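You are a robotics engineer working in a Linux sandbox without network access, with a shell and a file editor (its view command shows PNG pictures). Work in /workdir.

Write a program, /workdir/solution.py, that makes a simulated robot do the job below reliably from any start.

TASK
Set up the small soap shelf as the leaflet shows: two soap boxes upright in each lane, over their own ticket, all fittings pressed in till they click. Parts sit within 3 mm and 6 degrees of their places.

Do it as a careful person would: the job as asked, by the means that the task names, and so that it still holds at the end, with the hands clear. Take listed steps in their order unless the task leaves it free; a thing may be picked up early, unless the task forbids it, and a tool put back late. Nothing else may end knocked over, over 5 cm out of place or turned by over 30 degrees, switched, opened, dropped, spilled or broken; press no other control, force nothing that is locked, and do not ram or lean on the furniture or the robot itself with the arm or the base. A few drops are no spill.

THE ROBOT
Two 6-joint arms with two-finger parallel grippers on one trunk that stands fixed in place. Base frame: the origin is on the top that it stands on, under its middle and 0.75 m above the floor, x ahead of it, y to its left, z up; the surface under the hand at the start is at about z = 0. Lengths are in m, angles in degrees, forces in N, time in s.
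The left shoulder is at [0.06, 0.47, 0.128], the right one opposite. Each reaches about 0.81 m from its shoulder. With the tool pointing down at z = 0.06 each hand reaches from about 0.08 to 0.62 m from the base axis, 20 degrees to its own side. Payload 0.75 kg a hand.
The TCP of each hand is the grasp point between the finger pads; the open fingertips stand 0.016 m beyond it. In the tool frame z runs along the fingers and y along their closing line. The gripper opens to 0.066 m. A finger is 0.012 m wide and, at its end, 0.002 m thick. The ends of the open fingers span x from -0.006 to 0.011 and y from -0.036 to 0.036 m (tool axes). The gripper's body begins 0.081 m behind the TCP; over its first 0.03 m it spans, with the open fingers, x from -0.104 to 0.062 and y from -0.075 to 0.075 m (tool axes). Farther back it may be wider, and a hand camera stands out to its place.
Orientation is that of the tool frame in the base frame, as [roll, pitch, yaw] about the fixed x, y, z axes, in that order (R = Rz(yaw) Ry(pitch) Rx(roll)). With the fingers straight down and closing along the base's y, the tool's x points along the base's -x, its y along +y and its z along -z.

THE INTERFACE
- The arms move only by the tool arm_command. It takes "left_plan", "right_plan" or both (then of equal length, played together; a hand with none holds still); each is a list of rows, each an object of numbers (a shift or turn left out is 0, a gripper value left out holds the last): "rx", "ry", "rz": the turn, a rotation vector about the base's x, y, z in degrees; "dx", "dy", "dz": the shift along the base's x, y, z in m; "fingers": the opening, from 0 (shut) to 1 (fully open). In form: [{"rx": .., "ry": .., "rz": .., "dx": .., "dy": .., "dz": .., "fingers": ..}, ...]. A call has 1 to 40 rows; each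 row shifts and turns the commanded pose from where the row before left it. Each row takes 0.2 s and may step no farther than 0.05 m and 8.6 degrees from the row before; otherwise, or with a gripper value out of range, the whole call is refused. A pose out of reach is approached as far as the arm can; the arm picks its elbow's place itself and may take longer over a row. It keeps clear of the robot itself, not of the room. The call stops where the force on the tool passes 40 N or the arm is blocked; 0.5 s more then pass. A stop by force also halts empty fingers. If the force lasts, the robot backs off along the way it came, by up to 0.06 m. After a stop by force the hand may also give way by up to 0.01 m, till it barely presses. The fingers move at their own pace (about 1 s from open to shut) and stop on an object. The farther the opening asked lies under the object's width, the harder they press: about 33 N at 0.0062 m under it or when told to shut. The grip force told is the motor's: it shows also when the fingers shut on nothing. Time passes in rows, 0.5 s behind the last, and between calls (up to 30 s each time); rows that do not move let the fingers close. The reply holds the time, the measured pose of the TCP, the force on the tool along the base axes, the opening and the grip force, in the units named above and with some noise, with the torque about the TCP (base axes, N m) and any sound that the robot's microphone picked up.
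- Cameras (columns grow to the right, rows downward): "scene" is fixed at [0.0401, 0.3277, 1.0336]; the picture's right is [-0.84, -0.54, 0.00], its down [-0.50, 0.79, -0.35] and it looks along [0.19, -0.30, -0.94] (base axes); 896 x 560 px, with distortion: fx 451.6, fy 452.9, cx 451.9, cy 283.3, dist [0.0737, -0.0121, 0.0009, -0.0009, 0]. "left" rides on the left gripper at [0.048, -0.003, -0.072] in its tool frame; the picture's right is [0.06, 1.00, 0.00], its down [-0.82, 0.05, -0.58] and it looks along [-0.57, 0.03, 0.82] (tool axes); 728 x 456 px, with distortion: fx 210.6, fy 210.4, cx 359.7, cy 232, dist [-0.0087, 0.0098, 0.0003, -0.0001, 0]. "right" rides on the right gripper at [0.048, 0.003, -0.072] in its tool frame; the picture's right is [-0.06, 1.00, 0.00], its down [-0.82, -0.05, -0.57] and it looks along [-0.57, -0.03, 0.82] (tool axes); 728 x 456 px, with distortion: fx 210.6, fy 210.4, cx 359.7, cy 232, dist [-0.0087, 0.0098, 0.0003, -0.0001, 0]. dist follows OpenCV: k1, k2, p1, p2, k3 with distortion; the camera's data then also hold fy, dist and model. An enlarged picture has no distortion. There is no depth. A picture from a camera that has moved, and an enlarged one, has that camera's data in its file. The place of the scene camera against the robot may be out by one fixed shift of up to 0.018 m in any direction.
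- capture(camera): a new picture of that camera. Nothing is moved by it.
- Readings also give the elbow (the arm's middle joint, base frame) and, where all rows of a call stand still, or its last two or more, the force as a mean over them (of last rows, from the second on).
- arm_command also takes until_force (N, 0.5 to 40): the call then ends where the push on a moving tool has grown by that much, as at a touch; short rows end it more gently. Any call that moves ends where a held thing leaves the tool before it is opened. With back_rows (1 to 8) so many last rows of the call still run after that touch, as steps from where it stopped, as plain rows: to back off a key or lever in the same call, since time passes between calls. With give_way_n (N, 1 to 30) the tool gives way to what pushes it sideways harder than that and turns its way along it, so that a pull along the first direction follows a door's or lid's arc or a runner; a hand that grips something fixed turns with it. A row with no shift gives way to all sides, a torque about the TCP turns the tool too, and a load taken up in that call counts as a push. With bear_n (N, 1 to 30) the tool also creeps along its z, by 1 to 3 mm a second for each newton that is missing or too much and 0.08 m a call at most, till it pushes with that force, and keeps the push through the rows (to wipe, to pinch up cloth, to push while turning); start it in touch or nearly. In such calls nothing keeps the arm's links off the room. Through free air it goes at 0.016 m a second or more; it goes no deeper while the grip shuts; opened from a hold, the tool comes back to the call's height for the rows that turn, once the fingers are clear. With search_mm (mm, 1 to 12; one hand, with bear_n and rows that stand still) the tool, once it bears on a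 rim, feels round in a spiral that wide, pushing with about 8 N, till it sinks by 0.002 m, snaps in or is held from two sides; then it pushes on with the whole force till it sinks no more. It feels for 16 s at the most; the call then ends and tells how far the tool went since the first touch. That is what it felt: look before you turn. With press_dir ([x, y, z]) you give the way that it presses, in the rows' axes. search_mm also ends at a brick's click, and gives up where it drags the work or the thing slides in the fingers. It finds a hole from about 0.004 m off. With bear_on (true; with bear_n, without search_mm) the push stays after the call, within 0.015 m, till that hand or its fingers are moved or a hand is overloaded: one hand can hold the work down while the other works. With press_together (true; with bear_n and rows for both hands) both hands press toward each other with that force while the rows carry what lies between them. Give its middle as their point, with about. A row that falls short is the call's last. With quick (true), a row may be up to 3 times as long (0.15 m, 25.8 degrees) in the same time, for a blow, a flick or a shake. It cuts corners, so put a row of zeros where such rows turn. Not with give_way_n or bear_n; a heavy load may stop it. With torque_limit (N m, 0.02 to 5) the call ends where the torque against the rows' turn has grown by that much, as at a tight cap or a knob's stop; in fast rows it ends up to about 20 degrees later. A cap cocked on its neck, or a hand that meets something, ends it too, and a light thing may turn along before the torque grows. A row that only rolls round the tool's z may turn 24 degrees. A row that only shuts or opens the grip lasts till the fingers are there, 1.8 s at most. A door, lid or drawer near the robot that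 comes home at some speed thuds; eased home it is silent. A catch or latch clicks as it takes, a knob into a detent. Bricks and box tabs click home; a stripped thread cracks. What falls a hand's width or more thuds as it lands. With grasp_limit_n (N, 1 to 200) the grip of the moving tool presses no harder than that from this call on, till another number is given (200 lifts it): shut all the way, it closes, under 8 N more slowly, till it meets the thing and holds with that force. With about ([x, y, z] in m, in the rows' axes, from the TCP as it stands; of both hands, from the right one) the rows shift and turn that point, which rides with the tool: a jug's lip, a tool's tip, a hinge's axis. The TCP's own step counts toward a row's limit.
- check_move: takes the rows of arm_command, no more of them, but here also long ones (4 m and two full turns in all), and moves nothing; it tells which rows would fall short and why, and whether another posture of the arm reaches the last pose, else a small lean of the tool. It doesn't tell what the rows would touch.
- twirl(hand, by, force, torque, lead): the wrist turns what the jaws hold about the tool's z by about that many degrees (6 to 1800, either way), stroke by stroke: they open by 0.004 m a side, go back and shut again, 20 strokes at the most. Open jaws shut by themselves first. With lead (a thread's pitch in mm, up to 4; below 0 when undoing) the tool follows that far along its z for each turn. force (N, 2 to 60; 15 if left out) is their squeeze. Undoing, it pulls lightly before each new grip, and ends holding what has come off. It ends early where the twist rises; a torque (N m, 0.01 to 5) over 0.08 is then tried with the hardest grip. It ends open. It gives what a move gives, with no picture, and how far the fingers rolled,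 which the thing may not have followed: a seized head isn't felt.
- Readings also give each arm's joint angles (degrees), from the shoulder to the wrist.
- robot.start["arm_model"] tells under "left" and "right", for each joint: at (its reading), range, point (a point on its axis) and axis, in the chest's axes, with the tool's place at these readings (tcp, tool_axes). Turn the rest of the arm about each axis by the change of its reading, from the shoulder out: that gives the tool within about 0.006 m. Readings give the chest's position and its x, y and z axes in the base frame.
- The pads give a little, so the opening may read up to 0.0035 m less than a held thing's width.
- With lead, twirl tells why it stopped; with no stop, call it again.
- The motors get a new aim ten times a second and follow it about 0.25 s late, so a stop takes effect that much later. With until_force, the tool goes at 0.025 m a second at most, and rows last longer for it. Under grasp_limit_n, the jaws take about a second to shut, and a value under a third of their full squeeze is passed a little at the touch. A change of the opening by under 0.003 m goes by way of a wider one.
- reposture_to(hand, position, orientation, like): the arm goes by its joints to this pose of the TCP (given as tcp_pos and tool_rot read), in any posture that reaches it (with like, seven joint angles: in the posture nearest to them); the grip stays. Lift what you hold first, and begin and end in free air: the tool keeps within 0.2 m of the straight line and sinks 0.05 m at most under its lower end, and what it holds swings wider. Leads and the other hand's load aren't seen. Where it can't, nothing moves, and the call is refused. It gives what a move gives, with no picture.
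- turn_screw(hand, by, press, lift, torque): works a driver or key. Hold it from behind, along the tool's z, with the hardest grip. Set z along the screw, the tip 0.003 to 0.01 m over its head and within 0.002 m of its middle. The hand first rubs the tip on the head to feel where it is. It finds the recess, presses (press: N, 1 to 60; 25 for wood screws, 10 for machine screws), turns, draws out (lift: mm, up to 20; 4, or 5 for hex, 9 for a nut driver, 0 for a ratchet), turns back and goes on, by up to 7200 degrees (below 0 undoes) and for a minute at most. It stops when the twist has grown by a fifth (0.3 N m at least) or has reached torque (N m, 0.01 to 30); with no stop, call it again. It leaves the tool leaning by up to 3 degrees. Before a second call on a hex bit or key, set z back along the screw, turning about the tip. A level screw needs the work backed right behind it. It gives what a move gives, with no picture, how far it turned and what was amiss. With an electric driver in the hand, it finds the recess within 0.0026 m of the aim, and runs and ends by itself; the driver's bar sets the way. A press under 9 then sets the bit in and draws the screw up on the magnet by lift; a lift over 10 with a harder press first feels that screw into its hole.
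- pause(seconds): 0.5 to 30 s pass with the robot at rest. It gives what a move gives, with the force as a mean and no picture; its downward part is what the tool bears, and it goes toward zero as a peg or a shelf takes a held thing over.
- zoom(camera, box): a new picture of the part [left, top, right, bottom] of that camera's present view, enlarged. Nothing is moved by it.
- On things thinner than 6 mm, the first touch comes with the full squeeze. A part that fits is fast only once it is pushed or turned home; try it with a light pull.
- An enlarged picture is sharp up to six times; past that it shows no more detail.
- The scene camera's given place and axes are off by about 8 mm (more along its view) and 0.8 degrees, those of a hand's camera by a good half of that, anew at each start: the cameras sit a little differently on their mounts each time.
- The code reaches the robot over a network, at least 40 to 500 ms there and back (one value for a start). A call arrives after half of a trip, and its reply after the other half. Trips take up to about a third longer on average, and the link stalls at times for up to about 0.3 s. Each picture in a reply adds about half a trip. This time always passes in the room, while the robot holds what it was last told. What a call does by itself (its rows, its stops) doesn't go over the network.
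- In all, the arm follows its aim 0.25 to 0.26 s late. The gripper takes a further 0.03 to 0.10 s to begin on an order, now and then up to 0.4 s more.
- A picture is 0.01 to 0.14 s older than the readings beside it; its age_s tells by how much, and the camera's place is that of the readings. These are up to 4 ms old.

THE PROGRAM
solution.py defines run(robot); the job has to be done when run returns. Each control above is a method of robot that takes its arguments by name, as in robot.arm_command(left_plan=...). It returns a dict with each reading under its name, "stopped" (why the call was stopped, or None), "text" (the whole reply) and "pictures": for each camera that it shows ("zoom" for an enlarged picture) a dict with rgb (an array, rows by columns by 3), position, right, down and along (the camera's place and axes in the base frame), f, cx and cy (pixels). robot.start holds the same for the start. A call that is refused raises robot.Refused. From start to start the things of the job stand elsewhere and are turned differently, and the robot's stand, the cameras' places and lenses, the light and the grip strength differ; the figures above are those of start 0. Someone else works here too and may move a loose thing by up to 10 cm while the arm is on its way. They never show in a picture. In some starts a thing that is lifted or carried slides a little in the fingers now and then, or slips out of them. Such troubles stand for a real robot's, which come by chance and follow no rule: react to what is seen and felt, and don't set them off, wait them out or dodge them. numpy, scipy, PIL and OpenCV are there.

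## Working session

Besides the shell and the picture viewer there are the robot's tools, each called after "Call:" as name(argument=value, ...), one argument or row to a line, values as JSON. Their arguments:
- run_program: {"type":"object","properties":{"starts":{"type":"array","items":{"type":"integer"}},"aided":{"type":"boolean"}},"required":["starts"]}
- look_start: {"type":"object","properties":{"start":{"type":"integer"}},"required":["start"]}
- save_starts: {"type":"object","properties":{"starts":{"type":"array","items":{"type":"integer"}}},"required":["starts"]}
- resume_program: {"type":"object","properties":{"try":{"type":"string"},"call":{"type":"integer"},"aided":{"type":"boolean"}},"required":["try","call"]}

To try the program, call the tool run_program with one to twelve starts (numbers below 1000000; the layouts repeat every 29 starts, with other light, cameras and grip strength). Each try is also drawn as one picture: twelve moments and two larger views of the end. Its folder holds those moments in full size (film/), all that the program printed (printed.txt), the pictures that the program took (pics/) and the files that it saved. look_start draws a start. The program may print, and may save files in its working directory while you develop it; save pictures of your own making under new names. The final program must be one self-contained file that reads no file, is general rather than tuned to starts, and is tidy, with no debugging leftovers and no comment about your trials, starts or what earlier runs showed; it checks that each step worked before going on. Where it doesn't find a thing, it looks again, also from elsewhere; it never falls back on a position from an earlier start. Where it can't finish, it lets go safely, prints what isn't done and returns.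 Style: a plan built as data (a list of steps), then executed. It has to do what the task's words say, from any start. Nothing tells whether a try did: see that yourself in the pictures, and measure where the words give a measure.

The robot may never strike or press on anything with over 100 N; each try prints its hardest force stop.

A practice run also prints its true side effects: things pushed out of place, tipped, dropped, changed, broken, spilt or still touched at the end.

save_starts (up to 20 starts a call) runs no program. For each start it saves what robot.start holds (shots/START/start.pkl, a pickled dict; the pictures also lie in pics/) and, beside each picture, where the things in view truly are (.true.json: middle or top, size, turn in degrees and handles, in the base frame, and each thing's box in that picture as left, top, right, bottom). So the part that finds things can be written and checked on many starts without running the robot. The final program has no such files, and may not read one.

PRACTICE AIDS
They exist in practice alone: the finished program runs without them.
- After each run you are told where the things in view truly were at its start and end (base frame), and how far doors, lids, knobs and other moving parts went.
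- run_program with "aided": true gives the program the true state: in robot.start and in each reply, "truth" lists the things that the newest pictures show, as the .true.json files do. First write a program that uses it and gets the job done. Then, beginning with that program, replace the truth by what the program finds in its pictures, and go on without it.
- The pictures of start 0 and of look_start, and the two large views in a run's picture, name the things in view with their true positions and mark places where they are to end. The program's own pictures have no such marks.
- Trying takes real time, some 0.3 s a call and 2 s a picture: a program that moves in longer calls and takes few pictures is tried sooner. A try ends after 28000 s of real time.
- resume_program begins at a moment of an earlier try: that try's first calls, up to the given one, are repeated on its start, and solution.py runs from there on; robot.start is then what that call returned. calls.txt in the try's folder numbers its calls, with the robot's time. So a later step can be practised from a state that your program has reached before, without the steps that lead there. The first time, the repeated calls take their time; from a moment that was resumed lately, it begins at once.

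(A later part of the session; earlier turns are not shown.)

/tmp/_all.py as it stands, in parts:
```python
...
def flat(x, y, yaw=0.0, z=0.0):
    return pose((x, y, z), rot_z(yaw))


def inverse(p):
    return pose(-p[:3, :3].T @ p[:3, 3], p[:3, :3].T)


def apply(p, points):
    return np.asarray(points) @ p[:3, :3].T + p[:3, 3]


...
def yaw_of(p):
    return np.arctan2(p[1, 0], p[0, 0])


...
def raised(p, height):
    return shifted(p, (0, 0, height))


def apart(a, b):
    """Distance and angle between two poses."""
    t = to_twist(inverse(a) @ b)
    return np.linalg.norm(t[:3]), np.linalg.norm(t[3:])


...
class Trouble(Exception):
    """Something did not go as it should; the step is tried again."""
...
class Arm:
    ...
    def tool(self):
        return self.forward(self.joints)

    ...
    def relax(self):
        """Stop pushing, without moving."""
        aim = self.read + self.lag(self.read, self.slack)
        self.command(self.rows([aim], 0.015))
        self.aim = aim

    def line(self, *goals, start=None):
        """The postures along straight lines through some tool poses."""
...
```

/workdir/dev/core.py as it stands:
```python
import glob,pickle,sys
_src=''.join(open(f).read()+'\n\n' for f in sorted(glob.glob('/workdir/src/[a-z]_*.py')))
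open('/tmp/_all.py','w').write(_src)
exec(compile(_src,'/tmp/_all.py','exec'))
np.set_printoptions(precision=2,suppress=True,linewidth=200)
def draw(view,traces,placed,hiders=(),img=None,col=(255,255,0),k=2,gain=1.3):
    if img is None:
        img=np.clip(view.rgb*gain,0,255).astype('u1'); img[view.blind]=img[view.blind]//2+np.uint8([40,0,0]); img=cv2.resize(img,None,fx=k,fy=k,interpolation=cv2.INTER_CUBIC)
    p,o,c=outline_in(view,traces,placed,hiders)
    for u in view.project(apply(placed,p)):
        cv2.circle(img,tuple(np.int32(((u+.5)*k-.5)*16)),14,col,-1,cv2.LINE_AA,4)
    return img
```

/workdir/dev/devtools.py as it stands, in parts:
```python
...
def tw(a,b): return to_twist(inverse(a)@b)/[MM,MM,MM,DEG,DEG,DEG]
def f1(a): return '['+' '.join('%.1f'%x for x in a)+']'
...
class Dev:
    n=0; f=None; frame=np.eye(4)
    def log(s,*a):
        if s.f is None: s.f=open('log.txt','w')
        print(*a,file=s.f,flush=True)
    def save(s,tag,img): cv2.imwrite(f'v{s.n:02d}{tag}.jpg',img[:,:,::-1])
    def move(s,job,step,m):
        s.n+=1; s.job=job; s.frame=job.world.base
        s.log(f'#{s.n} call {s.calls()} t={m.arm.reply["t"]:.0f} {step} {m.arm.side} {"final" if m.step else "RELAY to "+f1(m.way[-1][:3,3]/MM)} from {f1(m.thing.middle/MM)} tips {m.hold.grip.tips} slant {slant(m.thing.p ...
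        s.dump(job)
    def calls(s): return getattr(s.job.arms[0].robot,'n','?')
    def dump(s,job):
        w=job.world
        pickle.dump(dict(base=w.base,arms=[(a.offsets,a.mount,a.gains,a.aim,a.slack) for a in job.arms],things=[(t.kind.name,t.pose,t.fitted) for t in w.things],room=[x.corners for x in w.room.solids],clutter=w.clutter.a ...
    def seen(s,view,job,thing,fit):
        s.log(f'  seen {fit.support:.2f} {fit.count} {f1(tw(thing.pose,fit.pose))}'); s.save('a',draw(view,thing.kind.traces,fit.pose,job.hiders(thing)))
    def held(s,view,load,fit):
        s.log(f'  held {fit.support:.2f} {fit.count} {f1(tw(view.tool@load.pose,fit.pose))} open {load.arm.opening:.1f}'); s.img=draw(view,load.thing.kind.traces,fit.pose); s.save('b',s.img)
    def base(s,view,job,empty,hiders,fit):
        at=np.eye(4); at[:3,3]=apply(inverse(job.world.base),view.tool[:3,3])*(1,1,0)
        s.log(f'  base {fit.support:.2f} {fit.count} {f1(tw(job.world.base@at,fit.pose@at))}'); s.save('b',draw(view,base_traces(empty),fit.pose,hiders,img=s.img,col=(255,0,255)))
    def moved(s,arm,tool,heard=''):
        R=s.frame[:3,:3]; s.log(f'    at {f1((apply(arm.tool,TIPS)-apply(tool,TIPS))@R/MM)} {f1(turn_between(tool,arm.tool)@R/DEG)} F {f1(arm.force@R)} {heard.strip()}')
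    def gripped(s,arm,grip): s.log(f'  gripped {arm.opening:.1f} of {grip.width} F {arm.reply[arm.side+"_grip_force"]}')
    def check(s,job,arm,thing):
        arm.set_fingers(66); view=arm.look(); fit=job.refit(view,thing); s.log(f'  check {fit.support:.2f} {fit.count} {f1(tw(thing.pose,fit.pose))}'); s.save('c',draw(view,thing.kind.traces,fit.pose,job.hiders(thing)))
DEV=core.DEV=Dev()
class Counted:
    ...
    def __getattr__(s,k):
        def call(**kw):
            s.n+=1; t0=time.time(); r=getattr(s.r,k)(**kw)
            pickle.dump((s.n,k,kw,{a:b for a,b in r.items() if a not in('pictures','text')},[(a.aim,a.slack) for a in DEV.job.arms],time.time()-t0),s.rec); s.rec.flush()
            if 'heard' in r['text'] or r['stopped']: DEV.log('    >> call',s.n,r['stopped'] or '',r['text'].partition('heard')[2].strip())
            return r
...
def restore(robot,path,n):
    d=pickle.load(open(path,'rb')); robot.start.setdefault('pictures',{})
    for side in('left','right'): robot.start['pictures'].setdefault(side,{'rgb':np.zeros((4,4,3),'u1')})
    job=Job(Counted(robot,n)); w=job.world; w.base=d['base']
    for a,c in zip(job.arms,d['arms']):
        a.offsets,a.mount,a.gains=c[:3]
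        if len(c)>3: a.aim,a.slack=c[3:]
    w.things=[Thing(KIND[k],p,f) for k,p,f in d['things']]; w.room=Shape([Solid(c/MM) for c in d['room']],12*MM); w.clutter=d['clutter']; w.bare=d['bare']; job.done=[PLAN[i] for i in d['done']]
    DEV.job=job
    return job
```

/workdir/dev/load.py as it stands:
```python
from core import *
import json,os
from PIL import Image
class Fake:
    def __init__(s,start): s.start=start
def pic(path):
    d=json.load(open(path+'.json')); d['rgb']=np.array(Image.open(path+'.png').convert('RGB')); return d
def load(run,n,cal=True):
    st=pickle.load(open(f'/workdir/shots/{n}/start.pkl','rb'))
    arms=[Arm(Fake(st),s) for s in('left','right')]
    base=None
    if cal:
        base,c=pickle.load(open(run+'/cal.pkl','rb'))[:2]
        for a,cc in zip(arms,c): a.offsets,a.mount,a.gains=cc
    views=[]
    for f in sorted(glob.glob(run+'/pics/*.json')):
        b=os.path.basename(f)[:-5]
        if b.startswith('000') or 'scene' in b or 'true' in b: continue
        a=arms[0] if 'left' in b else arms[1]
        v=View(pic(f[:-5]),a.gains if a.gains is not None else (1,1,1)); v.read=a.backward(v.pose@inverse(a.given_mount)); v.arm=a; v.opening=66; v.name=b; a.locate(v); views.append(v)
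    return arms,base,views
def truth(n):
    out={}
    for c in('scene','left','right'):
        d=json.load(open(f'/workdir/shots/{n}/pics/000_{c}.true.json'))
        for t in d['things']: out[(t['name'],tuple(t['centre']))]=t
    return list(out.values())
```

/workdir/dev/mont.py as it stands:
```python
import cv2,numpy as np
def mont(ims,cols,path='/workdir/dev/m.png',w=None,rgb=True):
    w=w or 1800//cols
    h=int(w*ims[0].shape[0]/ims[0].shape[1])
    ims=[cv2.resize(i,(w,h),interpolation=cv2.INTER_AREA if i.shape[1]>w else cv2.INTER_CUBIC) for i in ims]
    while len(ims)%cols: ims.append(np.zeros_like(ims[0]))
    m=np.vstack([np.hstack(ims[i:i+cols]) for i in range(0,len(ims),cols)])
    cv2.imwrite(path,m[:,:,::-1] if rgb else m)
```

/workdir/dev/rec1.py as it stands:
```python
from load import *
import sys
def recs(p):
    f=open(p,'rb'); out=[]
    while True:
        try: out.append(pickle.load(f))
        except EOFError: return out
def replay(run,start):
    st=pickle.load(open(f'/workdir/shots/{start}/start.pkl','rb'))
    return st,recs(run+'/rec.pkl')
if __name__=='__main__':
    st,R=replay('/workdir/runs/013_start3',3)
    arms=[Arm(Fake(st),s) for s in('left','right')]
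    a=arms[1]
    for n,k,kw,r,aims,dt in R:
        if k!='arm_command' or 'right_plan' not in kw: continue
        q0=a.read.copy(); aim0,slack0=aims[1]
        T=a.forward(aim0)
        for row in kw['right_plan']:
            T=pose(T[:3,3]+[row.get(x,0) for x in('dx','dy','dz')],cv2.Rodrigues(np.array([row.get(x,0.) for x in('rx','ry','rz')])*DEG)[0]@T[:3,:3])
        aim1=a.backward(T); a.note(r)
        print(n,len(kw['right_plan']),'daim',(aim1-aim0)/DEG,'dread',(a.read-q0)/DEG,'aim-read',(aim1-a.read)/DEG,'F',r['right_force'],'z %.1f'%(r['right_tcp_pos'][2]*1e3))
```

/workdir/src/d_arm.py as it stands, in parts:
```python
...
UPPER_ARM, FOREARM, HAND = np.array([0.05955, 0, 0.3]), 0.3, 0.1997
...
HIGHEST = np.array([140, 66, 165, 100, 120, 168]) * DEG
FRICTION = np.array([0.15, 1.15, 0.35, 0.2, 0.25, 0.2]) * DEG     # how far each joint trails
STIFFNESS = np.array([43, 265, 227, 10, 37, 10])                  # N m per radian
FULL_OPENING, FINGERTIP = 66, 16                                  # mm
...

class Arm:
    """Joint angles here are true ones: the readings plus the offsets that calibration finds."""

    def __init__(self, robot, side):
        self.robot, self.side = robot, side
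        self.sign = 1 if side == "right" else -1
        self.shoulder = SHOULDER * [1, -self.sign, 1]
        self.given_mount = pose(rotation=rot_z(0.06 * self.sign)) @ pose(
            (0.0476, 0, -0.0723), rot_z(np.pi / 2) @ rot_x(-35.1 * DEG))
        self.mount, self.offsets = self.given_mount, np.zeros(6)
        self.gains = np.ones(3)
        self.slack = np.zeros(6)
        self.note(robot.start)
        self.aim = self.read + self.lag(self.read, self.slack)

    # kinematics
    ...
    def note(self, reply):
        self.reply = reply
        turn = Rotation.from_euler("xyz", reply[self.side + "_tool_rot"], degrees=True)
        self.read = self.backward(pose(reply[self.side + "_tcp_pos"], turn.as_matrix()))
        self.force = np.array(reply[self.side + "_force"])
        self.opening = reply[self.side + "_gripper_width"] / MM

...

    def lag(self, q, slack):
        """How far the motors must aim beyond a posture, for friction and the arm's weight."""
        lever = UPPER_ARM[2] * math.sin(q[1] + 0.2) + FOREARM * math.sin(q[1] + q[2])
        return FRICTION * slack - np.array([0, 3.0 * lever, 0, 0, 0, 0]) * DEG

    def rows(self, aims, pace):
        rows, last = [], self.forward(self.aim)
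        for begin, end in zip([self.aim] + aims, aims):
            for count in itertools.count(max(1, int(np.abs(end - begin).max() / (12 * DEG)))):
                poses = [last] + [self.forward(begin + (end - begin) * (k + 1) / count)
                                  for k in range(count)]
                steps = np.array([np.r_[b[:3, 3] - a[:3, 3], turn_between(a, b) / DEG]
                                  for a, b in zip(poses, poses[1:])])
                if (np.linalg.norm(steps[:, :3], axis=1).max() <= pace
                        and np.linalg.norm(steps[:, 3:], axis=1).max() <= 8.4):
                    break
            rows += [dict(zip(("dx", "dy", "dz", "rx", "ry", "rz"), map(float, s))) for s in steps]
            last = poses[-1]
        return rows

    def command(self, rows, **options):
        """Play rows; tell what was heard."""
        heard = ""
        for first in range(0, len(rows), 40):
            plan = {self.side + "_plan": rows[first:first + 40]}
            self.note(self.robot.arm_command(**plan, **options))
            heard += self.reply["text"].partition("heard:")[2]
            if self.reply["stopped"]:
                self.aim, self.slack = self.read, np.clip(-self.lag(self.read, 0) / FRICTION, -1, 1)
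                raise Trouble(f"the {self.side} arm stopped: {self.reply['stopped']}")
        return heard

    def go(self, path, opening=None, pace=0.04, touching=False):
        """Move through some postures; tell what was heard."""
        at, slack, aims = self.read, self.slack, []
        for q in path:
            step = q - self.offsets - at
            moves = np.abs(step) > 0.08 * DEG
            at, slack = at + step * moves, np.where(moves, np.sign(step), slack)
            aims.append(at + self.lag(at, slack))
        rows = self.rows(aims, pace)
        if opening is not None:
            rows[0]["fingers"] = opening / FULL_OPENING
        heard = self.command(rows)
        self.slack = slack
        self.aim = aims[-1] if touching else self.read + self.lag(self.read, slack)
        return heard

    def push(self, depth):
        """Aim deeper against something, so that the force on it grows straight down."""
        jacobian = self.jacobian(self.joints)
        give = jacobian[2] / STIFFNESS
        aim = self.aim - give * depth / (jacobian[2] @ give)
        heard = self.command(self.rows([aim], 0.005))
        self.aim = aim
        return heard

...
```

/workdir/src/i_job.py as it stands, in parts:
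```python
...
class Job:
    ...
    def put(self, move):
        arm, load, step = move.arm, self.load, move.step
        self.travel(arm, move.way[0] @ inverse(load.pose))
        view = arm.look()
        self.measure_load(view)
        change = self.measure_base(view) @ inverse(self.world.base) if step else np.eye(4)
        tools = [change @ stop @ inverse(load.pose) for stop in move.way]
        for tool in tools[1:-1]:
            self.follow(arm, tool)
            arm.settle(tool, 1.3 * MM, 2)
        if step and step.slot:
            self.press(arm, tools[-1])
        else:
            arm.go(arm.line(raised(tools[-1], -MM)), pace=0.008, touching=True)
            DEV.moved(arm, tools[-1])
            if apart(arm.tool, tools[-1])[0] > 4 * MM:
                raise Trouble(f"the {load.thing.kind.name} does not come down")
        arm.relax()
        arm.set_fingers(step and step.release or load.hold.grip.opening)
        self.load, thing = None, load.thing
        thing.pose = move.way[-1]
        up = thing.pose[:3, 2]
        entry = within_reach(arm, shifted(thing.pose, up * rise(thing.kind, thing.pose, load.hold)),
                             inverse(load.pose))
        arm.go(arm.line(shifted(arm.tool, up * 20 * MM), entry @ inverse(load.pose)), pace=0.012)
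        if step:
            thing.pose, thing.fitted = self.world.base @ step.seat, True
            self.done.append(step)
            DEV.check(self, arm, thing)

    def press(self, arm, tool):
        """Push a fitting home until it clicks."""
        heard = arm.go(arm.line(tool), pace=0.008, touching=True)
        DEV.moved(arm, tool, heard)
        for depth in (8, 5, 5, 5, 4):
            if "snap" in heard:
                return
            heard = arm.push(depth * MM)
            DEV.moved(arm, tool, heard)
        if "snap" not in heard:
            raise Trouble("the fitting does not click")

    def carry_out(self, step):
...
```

```bash
cd /workdir; python3 - <<'EOF'
import re
p='src/d_arm.py'; s=open(p).read()
s=s.replace("FRICTION = np.array([0.15, 1.15, 0.35, 0.2, 0.25, 0.2]) * DEG     # how far each joint trails\n","")
s=s.replace("""        self.slack = np.zeros(6)
        self.note(robot.start)
        self.aim = self.read + self.lag(self.read, self.slack)
""","""        self.note(robot.start)
        self.aim = dead_band(self.read)[0]
""")
s=s.replace('''class Arm:
''','''def dead_band(q):
    """The motor aims at which weight and friction leave an arm at rest: their middle and half range."""
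    lever = UPPER_ARM[2] * math.sin(q[1] + 0.2) + FOREARM * math.sin(q[1] + q[2])
    return (q - np.array([0, 3.8 * lever, 0, 0, 0, 0]) * DEG,
            np.array([0.15, 0.23 + 1.8 * lever, 0.42, 0.1, 0.18, 0.13]) * DEG)


class Arm:
''')
a=s.index("    def lag(self"); b=s.index("    def rows(self")
s=s[:a]+s[b:]
s=s.replace("""                self.aim, self.slack = self.read, np.clip(-self.lag(self.read, 0) / FRICTION, -1, 1)
""","""                self.aim = self.read
""")
a=s.index("    def go(self"); b=s.index("    def push(self")
s=s[:a]+'''    def go(self, path, opening=None, pace=0.04, touching=False):
        """Move through some postures; tell what was heard."""
        at, aims = self.read, []
        middle, half = dead_band(at)
        slack = np.clip((self.aim - middle) / half, -1, 1)
        for q in path:
            step = q - self.offsets - at
            moves = np.abs(step) > 0.08 * DEG
            at, slack = at + step * moves, np.where(moves, np.sign(step), slack)
            middle, half = dead_band(at)
            aims.append(middle + half * slack)
        rows = self.rows(aims, pace) + [{"dz": 0.0}] * (3 if pace > 0.03 else 1)
        if opening is not None:
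            rows[0]["fingers"] = opening / FULL_OPENING
        heard = self.command(rows)
        self.aim = aims[-1] if touching else aims[-1] + 0.6 * (self.read - at)
        return heard

'''+s[b:]
s=s.replace("        aim = self.read + self.lag(self.read, self.slack)\n        self.command","        aim = dead_band(self.read)[0]\n        self.command")
open(p,'w').write(s)
p='dev/devtools.py'; s=open(p).read()
s=s.replace("a.aim,a.slack) for a in job.arms","a.aim) for a in job.arms").replace("[(a.aim,a.slack) for a in DEV.job.arms]","[(a.aim,) for a in DEV.job.arms]").replace("a.aim,a.slack=c[3:]","a.aim=c[3]")
open(p,'w').write(s)
EOF
python3 - <<'EOF'
import json
d=json.load(open('/workdir/shots/0/pics/000_scene.true.json')); print(d.keys())
for t in d['things']: print(t)
EOF
```

```text
dict_keys(['time_s', 'things'])
{'name': 'slotted shelf base', 'centre': [0.33, -0.019, 0.011], 'size': [0.312, 0.172, 0.021], 'yaw': -90.0, 'tilt': 0, 'foot_top_z': [0.0, 0.021], 'box': [388, 194, 494, 328]}
{'name': 'lavender soap box', 'centre': [0.294, -0.375, 0.026], 'size': [0.076, 0.03, 0.052], 'yaw': 21.0, 'tilt': 0, 'foot_top_z': [0.0, 0.052], 'box': [501, 143, 533, 169]}
{'name': 'lavender soap box', 'centre': [0.274, -0.288, 0.026], 'size': [0.076, 0.03, 0.052], 'yaw': -55.0, 'tilt': 0, 'foot_top_z': [0.0, 0.052], 'box': [499, 165, 515, 202]}
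{'name': 'olive soap box', 'centre': [0.404, -0.235, 0.026], 'size': [0.076, 0.03, 0.052], 'yaw': 16.0, 'tilt': 0, 'foot_top_z': [0.0, 0.052], 'box': [438, 163, 468, 190]}
{'name': 'olive soap box', 'centre': [0.181, -0.235, 0.026], 'size': [0.076, 0.03, 0.052], 'yaw': 59.0, 'tilt': 0, 'foot_top_z': [0.0, 0.052], 'box': [512, 201, 547, 232]}
{'name': 'orange soap box', 'centre': [0.403, -0.379, 0.026], 'size': [0.076, 0.03, 0.052], 'yaw': -178.0, 'tilt': 0, 'foot_top_z': [0.0, 0.052], 'box': [467, 127, 498, 153]}
{'name': 'orange soap box', 'centre': [0.125, -0.002, 0.026], 'size': [0.076, 0.03, 0.052], 'yaw': 143.0, 'tilt': 0, 'foot_top_z': [0.0, 0.052], 'box': [488, 283, 515, 324]}
{'name': 'lane divider', 'centre': [0.143, 0.122, 0.023], 'size': [0.014, 0.116, 0.046], 'yaw': 163.0, 'tilt': 0, 'foot_top_z': [0.0, 0.046], 'box': [445, 326, 487, 365]}
{'name': 'lane divider', 'centre': [0.296, 0.225, 0.023], 'size': [0.014, 0.116, 0.046], 'yaw': -61.0, 'tilt': 0, 'foot_top_z': [0.0, 0.046], 'box': [358, 343, 412, 353]}
{'name': 'lane divider', 'centre': [0.324, 0.343, 0.023], 'size': [0.014, 0.116, 0.046], 'yaw': 91.0, 'tilt': 0, 'foot_top_z': [0.0, 0.046], 'box': [318, 370, 367, 399]}
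{'name': 'lane divider', 'centre': [0.429, 0.247, 0.023], 'size': [0.014, 0.116, 0.046], 'yaw': 39.0, 'tilt': 0, 'foot_top_z': [0.0, 0.046], 'box': [328, 298, 337, 352]}
{'name': 'front fence', 'centre': [0.579, 0.316, 0.014], 'size': [0.068, 0.014, 0.027], 'yaw': 127.0, 'tilt': 0, 'foot_top_z': [0.0, 0.027], 'box': [258, 301, 268, 332]}
{'name': 'back stop', 'centre': [0.106, 0.297, 0.028], 'size': [0.044, 0.028, 0.056], 'yaw': 116.0, 'tilt': 0, 'foot_top_z': [0.0, 0.056], 'box': [429, 409, 446, 435]}
{'name': 'lavender price ticket', 'centre': [0.46, 0.13, 0.016], 'size': [0.054, 0.016, 0.031], 'yaw': -96.0, 'tilt': 0, 'foot_top_z': [0.0, 0.031], 'box': [341, 270, 356, 290]}
{'name': 'front fence', 'centre': [0.203, 0.302, 0.014], 'size': [0.068, 0.014, 0.027], 'yaw': 61.0, 'tilt': 0, 'foot_top_z': [0.0, 0.027]}
{'name': 'back stop', 'centre': [0.157, 0.341, 0.014], 'size': [0.044, 0.028, 0.056], 'yaw': 28.0, 'tilt': 90, 'foot_top_z': [0.0, 0.028], 'box': [411, 415, 419, 443]}
```

```bash
cd /workdir; python3 - <<'EOF'
p='src/i_job.py'; s=open(p).read()
a=s.index("            arm.go(arm.line(raised(tools[-1], -MM))"); b=s.index("        arm.relax()")
s=s[:a]+"            self.lower(arm, tools[-1])\n"+s[b:]
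s=s.replace('''    def press(self, arm, tool):''','''    def lower(self, arm, tool):
        """Bring a part down until it stands."""
        arm.go(arm.line(raised(tool, -1.5 * MM)), pace=0.008, touching=True)
        DEV.moved(arm, tool)
        for _ in range(2):
            if arm.tool[2, 3] - tool[2, 3] > 2 * MM:
                arm.push(3 * MM)
                DEV.moved(arm, tool)
        if apart(arm.tool, tool)[0] > 4 * MM:
            raise Trouble(f"the {self.load.thing.kind.name} does not come down")

    def press(self, arm, tool):''')
open(p,'w').write(s)
p='dev/devtools.py'; s=open(p).read()
s=s.replace("""            if 'heard' in r['text']""","""            if r.get('truth'): DEV.truth=r['truth']
            if 'heard' in r['text']""")
s=s.replace("    n=0; f=None; frame=np.eye(4)\n","""    n=0; f=None; frame=np.eye(4); truth=None; tbase=None
    def true(s,thing,p):
        if not s.truth: return ''
        T=s.truth['things'] if isinstance(s.truth,dict) else s.truth
        for t in T:
            if 'base' in t['name']: s.tbase=flat(*t['centre'][:2],t['yaw']*DEG)
        if s.tbase is None: return ''
        p=s.tbase@inverse(s.job.world.base)@p; m=apply(p,thing.kind.shape.middle)
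        T=[t for t in T if thing.kind.name.split()[-1] in t['name']]
        if not T: return ' | no truth'
        t=min(T,key=lambda t:np.linalg.norm(m-t['centre']))
        return f" | true-mine {f1((t['centre']-m)@p[:3,:3]/MM)} yaw {((t['yaw']-yaw_of(p)/DEG+90)%180-90):.1f} tilt {t['tilt']} vs {np.degrees(np.arccos(min(1,p[2,2]))):.1f}"
""")
s=s.replace("{f1(tw(thing.pose,fit.pose))}')","{f1(tw(thing.pose,fit.pose))}'+s.true(thing,fit.pose))")
s=s.replace("open {load.arm.opening:.1f}')","open {load.arm.opening:.1f}'+s.true(load.thing,fit.pose))")
open(p,'w').write(s)
EOF
cat > solution.py <<'EOF'
import sys; sys.path.insert(0,'/workdir/dev')
from devtools import *
def run(robot):
    job=restore(robot,'/workdir/runs/012_start3/state233.pkl',233)
    try:
        for step in PLAN:
            if step not in job.done: job.carry_out(step)
    except Trouble as e:
        print('TROUBLE',e); DEV.log('TROUBLE',e)
    print(len(job.done),'done',time.process_time())
EOF
python3 -c "import solution"
```

```text
(no output)
```

Call:
resume_program(
  try="012_start3",
  call=233,
  aided=true,
)

```text
start 3: the program crashed; ended at 581 s after 119 calls; force stops 0; side effects: none; picture: runs/015_start3/film.png
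truly, at the start (base frame, m): slotted shelf base middle [0.378, 0.05, 0.011], turned -90.0 degrees; lavender soap box middle [0.594, -0.257, 0.026], turned 88.0 degrees; lavender soap box middle [0.405, -0.165, 0.026], turned -42.0 degrees; olive soap box middle [0.404, -0.355, 0.026], turned -1.0 degrees; olive soap box middle [0.101, -0.174, 0.026], turned 101.0 degrees; orange soap box middle [0.303, -0.302, 0.026], turned -59.0 degrees; orange soap box middle [0.222, -0.002, 0.026], turned -173.0 degrees; lane divider middle [0.216, 0.204, 0.023], turned 46.0 degrees; lane divider middle [0.258, 0.347, 0.023], turned -31.0 degrees; lane divider middle [0.25, 0.471, 0.023], turned -114.0 degrees; lane divider middle [0.413, 0.541, 0.023], turned -1.0 degrees; front fence middle [0.5, 0.141, 0.014], turned 71.0 degrees; back stop middle [0.595, 0.309, 0.028], turned -131.0 degrees; lavender price ticket middle [0.43, 0.258, 0.016], turned -141.0 degrees; front fence middle [0.637, 0.506, 0.014], turned 107.0 degrees; back stop middle [0.555, 0.402, 0.028], turned -117.0 degrees
truly, at the end (base frame, m): slotted shelf base middle [0.378, 0.05, 0.011], turned -90.0 degrees; lavender soap box middle [0.394, 0.136, 0.047], turned 90.0 degrees; lavender soap box middle [0.36, 0.135, 0.047], turned 89.0 degrees; olive soap box middle [0.36, 0.05, 0.047], turned 90.0 degrees; olive soap box middle [0.121, -0.252, 0.026], turned 102.0 degrees; orange soap box middle [0.303, -0.302, 0.026], turned -59.0 degrees; orange soap box middle [0.36, -0.034, 0.047], turned -90.0 degrees; lane divider middle [0.392, 0.176, 0.037], turned 90.0 degrees; lane divider middle [0.392, 0.008, 0.037], turned 90.0 degrees; lane divider middle [0.392, 0.092, 0.037], turned -90.0 degrees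; lane divider middle [0.392, -0.076, 0.037], turned -90.0 degrees; front fence middle [0.342, 0.134, 0.028], turned 90.0 degrees; back stop middle [0.595, 0.309, 0.028], turned -131.0 degrees; lavender price ticket middle [0.43, 0.258, 0.016], turned -141.0 degrees; front fence middle [0.342, 0.05, 0.028], turned 90.0 degrees; back stop middle [0.555, 0.402, 0.028], turned -117.0 degrees
Traceback (most recent call last):
  File "solution.py", line 7, in run
    if step not in job.done: job.carry_out(step)
                             ~~~~~~~~~~~~~^^^^^^
  File "/tmp/_all.py", line 1688, in carry_out
    self.pick(move)
    ~~~~~~~~~^^^^^^
  File "/tmp/_all.py", line 1618, in pick
    self.look_around(arm, thing.middle)
    ~~~~~~~~~~~~~~~~^^^^^^^^^^^^^^^^^^^
  File "/tmp/_all.py", line 1563, in look_around
    self.take_in(views)
    ~~~~~~~~~~~~^^^^^^^
  File "/tmp/_all.py", line 1554, in take_in
    if not thing.fitted and not (self.load and thing is self.load.thing) and gone(views, thing):
                                                                             ^^^^
NameError: name 'gone' is not defined. Did you mean: 'None'?
```

```bash
cd /workdir; cat runs/015_start3/log.txt | cut -c1-200; ls runs/015_start3/pics | tail -8
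```

```text
#1 call 233 t=381 the lavender box at -84, -18 mm on the base right final from [407.1 -162.2 26.0] tips (12, 0, 38) slant 30/30
  seen 0.99 141 [-0.1 2.0 -1.8 0.0 -0.0 -0.1] | true-mine [-1.0 -3.3 1.8] yaw 0.5 tilt 0 vs 0.0
    at [0.7 -0.2 0.6] [0.1 -0.0 0.1] F [0.0 0.2 2.6] 
    at [-0.9 0.3 0.9] [0.1 0.0 0.1] F [-0.6 0.9 2.0] 
    at [-0.4 -0.0 0.0] [0.1 -0.1 0.1] F [-0.6 1.3 1.8] 
  gripped 29.3 of 30 F 28.1
  held 1.00 101 [0.3 0.0 1.3 -0.3 -0.9 0.9] open 29.3 | true-mine [0.8 -0.5 1.6] yaw 0.0 tilt 4 vs 2.7
  base 0.88 171 [-0.7 1.6 0.2 0.3 0.0 -0.0]
    at [1.1 0.7 2.2] [0.1 0.0 0.3] F [9.5 -5.8 -2.5] 
    at [0.1 -0.1 -0.3] [0.2 -0.2 -0.2] F [-0.2 -0.3 0.5] 
    at [-0.1 -1.2 -0.5] [-0.3 -0.2 0.1] F [-2.5 0.6 1.5] 
    at [-1.1 -0.3 -0.1] [-0.2 0.3 -0.2] F [-3.3 2.5 8.2] 
  check 0.88 125 [-2.0 1.3 0.0 -0.0 -0.1 -0.7] | true-mine [1.1 -1.3 -0.0] yaw -0.3 tilt 0 vs 0.1
#2 call 254 t=420 the olive box at 0, -18 mm on the base right final from [405.3 -353.4 26.0] tips (0, 0, 38) slant 15/15
  seen 0.93 197 [1.3 0.5 -2.4 -0.4 0.1 -0.6] | true-mine [3.7 0.9 2.4] yaw 0.4 tilt 0 vs 0.4
    at [-1.0 -2.0 0.1] [0.1 0.1 0.2] F [0.1 -0.6 1.5] 
    at [-0.1 0.1 -0.6] [-0.1 -0.0 -0.1] F [0.4 0.7 2.6] 
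    at [0.3 -0.3 0.1] [-0.2 -0.1 -0.3] F [-0.2 1.0 2.9] 
  gripped 29.3 of 30 F 28.1
  held 0.93 154 [-0.2 0.5 1.0 0.1 0.0 -0.0] open 29.3 | true-mine [-2.2 -0.5 2.0] yaw 0.2 tilt 4 vs 3.8
  base 0.89 162 [-1.7 0.1 0.2 0.0 0.3 -0.0]
    at [0.6 1.1 0.5] [0.0 0.2 0.2] F [9.0 -5.8 -3.6] 
    at [-0.1 -0.3 -0.0] [0.2 -0.2 -0.2] F [-9.5 6.3 -0.6] 
    at [-0.5 -1.7 -1.8] [-0.2 0.1 -0.2] F [-9.8 6.6 -0.6] 
    at [-0.1 -0.2 -0.5] [-0.2 -0.1 -0.1] F [0.4 -0.1 4.0] 
  check 0.93 150 [-2.9 -0.9 -1.6 0.2 -0.1 0.3] | true-mine [2.9 1.0 1.6] yaw -0.3 tilt 0 vs 0.3
#3 call 276 t=454 the orange box at 84, -18 mm on the base right final from [223.2 -1.5 26.0] tips (0, 0, 38) slant 0/0
  seen 1.00 212 [0.5 2.1 -2.1 -0.0 0.4 -0.6] | true-mine [-0.5 -2.2 2.1] yaw 0.4 tilt 0 vs 0.4
    at [-0.4 0.5 0.4] [0.3 0.1 0.1] F [-1.5 0.3 3.1] 
    at [-0.8 -0.6 -0.1] [0.0 -0.1 -0.0] F [-2.4 -0.4 1.7] 
    at [-0.2 -0.2 0.6] [0.0 -0.1 -0.1] F [-0.7 0.5 1.2] 
  gripped 29.3 of 30 F 28.0
  held 0.96 163 [0.1 0.4 0.7 -0.4 -0.2 0.2] open 29.3 | true-mine [-1.2 -2.4 1.6] yaw -0.1 tilt 0 vs 0.3
  base 0.89 201 [-0.6 -1.4 0.1 -0.2 0.1 0.0]
    at [-1.2 0.1 2.8] [0.2 0.3 -0.0] F [-8.4 6.8 -0.5] 
    at [0.2 0.1 1.0] [0.1 0.1 -0.1] F [-2.4 -0.3 1.1] 
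    at [-0.7 -0.8 0.7] [0.1 0.2 0.2] F [-1.8 1.5 1.2] 
    at [-0.1 0.7 -0.2] [0.1 0.2 -0.1] F [-1.8 1.1 4.3] 
  check 0.88 169 [-0.9 -1.8 -0.9 -0.1 -0.0 0.1] | true-mine [0.9 1.7 0.9] yaw -0.1 tilt 0 vs 0.1
#4 call 298 t=485 the lavender box at -84, 13.5 mm on the base right RELAY to [220.0 -60.0 0.0] from [596.2 -251.9 26.0] tips (0, 0, 38) slant 5/5
  seen 0.98 207 [-4.1 1.1 -1.4 -0.0 0.1 2.7] | true-mine [4.6 -4.1 1.4] yaw -0.4 tilt 0 vs 0.1
    at [0.1 0.2 1.4] [0.3 0.1 0.2] F [4.0 -10.9 -1.2] 
    at [-0.6 0.1 0.1] [0.0 -0.2 0.1] F [-0.3 2.1 2.7] 
    at [0.1 -0.1 1.2] [-0.1 0.1 -0.1] F [-0.5 2.2 2.1] 
  gripped 29.3 of 30 F 27.8
  held 0.94 160 [1.7 -0.5 1.6 0.1 -0.4 -0.1] open 29.3 | true-mine [-2.0 0.2 2.0] yaw 0.0 tilt 0 vs 0.4
    at [0.0 -0.4 0.4] [0.0 0.3 -0.1] F [-0.7 0.1 1.3] 
    at [-0.1 -0.1 0.5] [-0.0 -0.1 0.2] F [-1.2 -0.2 1.2] 
    at [0.2 -0.2 -1.2] [-0.0 0.0 0.2] F [-0.5 -0.1 6.6] 
#5 call 314 t=386 the lavender box at -84, 13.5 mm on the base left final from [220.0 -60.0 26.0] tips (0, 0, 38) slant 0/12
  seen 1.00 211 [-2.9 2.0 -0.9 -0.0 0.4 0.4] | true-mine [0.8 -1.3 0.9] yaw -0.5 tilt 0 vs 0.4
    at [0.6 -0.4 0.5] [-0.0 -0.1 -0.1] F [2.6 -0.3 2.5] 
    at [0.7 -0.4 1.0] [0.0 -0.2 -0.2] F [2.3 1.0 1.8] 
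    at [-1.2 -1.1 -2.9] [-0.2 0.7 0.1] F [-3.5 -1.5 0.3] 
  gripped 29.3 of 30 F 28.4
  held 0.79 82 [-2.2 0.2 -0.5 0.3 2.8 -0.9] open 29.3 | true-mine [1.4 0.2 3.8] yaw 0.1 tilt 12 vs 12.5
  base 0.95 125 [-0.1 -0.3 -0.3 -0.0 0.0 0.0]
    at [0.7 0.2 -1.9] [0.1 0.1 -0.0] F [-0.0 -0.5 1.0] 
    at [-0.2 1.4 6.5] [0.7 -0.7 0.1] F [5.6 8.3 3.3] 
    at [0.4 -0.7 1.1] [0.1 0.1 -0.2] F [6.7 7.0 0.2] 
    at [0.3 1.1 0.3] [0.5 0.1 -0.2] F [1.7 1.1 2.0] 
  check 0.85 172 [-1.9 1.4 -0.6 -0.3 0.2 0.2] | true-mine [-0.3 0.9 0.6] yaw -0.2 tilt 0 vs 0.4
#6 call 342 t=557 the olive box at 0, 13.5 mm on the base left final from [103.0 -172.8 26.0] tips (0, 0, 38) slant 20/23
  seen 0.18 38 [-9.7 -2.0 -0.3 0.2 -0.0 3.5] | true-mine [-73.6 1.5 0.3] yaw -3.2 tilt 0 vs 0.2
389_left.json
389_left.png
391_left.json
391_left.png
393_left.json
393_left.png
395_left.json
395_left.png
```

```bash
cd /workdir/dev; python3 mm.py 2 '../runs/015_start3/v02c.jpg' '../runs/015_start3/v05b.jpg' '../runs/015_start3/v05c.jpg' '../runs/015_start3/v06a.jpg'; cat mm.py
```

```text
import sys,glob,cv2,numpy as np
from mont import mont
fs=[f for p in sys.argv[2:] for f in sorted(glob.glob(p))]
cols=int(sys.argv[1]); W=1700//cols; H=int(W*.66); ims=[]
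for f in fs:
    i=cv2.imread(f); s=min(W/i.shape[1],H/i.shape[0]); i=cv2.resize(i,None,fx=s,fy=s,interpolation=cv2.INTER_AREA)
    c=np.zeros((H,W,3),'u1'); c[:i.shape[0],:i.shape[1]]=i[:H,:W]; cv2.putText(c,f.split('/')[-1][:-4],(4,16),0,.55,(0,255,255),1,cv2.LINE_AA); ims.append(c)
mont(ims,cols,w=W,rgb=False)
```

View /workdir/dev/m.png

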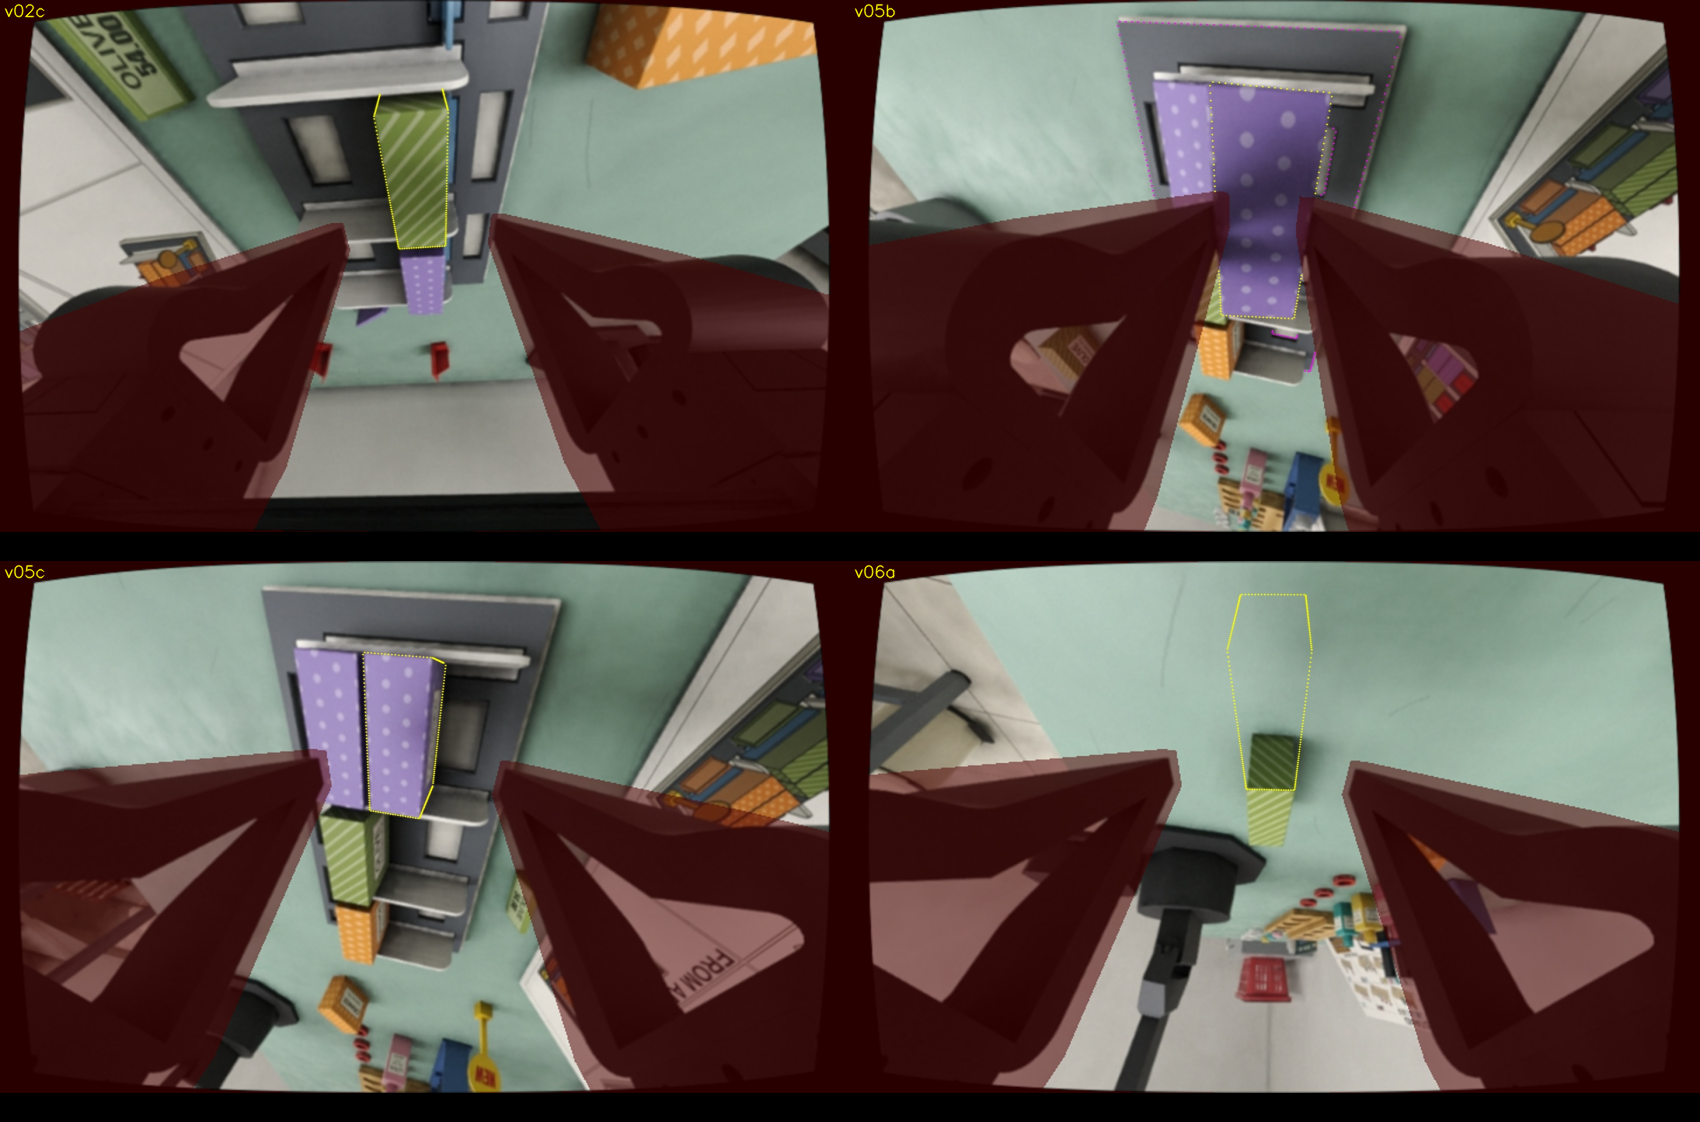

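```bash
cd /workdir/dev; python3 - <<'EOF'
from rec1 import *
R=recs('/workdir/runs/015_start3/rec.pkl')
for n,k,kw,r,aims,dt in R:
    if r.get('truth'):
        T=r['truth']['things'] if isinstance(r['truth'],dict) else r['truth']
        if k=='capture' or n>338: print(n,k,r.get('t'),len(T),[t['centre'] for t in T if 'olive soap' in t['name']], r.get('left_tcp_pos'))
print(sum(x[-1] for x in R),len(R))
print(R[-1][3].keys())
EOF
```

```text
236 capture None 16 [[0.404, -0.355, 0.026], [0.101, -0.174, 0.026]] None
244 capture None 16 [[0.404, -0.355, 0.026], [0.101, -0.174, 0.026]] None
254 capture None 16 [[0.404, -0.355, 0.026], [0.101, -0.174, 0.026]] None
256 capture None 16 [[0.404, -0.355, 0.026], [0.101, -0.174, 0.026]] None
264 capture None 16 [[0.363, 0.046, 0.112], [0.101, -0.174, 0.026]] None
276 capture None 16 [[0.36, 0.05, 0.047], [0.101, -0.174, 0.026]] None
278 capture None 16 [[0.36, 0.05, 0.047], [0.101, -0.174, 0.026]] None
286 capture None 16 [[0.36, 0.05, 0.047], [0.101, -0.174, 0.026]] None
298 capture None 16 [[0.36, 0.05, 0.047], [0.101, -0.174, 0.026]] None
300 capture None 16 [[0.36, 0.05, 0.047], [0.101, -0.174, 0.026]] None
308 capture None 16 [[0.36, 0.05, 0.047], [0.101, -0.174, 0.026]] None
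317 capture None 16 [[0.36, 0.05, 0.047], [0.101, -0.174, 0.026]] None
326 capture None 16 [[0.36, 0.05, 0.047], [0.101, -0.174, 0.026]] None
339 arm_command 553.9 16 [[0.36, 0.05, 0.047], [0.101, -0.174, 0.026]] [0.4045, 0.1262, 0.079]
340 arm_command 555.9 16 [[0.36, 0.05, 0.047], [0.101, -0.174, 0.026]] [0.4139, 0.1267, 0.1247]
341 arm_command 557.1 16 [[0.36, 0.05, 0.047], [0.101, -0.174, 0.026]] [0.4143, 0.127, 0.1247]
342 capture None 16 [[0.36, 0.05, 0.047], [0.101, -0.174, 0.026]] None
343 arm_command 562.0 16 [[0.36, 0.05, 0.047], [0.121, -0.252, 0.026]] [0.0923, -0.1727, 0.1108]
344 capture None 16 [[0.36, 0.05, 0.047], [0.121, -0.252, 0.026]] None
345 arm_command 567.6 16 [[0.36, 0.05, 0.047], [0.121, -0.252, 0.026]] [0.196, -0.0155, 0.1492]
346 capture None 16 [[0.36, 0.05, 0.047], [0.121, -0.252, 0.026]] None
347 arm_command 571.8 16 [[0.36, 0.05, 0.047], [0.121, -0.252, 0.026]] [0.1182, -0.1378, 0.1648]
348 capture None 16 [[0.36, 0.05, 0.047], [0.121, -0.252, 0.026]] None
349 arm_command 578.2 16 [[0.36, 0.05, 0.047], [0.121, -0.252, 0.026]] [0.1143, -0.1263, 0.1616]
350 capture None 16 [[0.36, 0.05, 0.047], [0.121, -0.252, 0.026]] None
351 arm_command 580.8 16 [[0.36, 0.05, 0.047], [0.121, -0.252, 0.026]] [0.1464, -0.0591, 0.1906]
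352 capture None 16 [[0.36, 0.05, 0.047], [0.121, -0.252, 0.026]] None
195.39610958099365 119
dict_keys(['stopped', 'taken', 'truth'])
```

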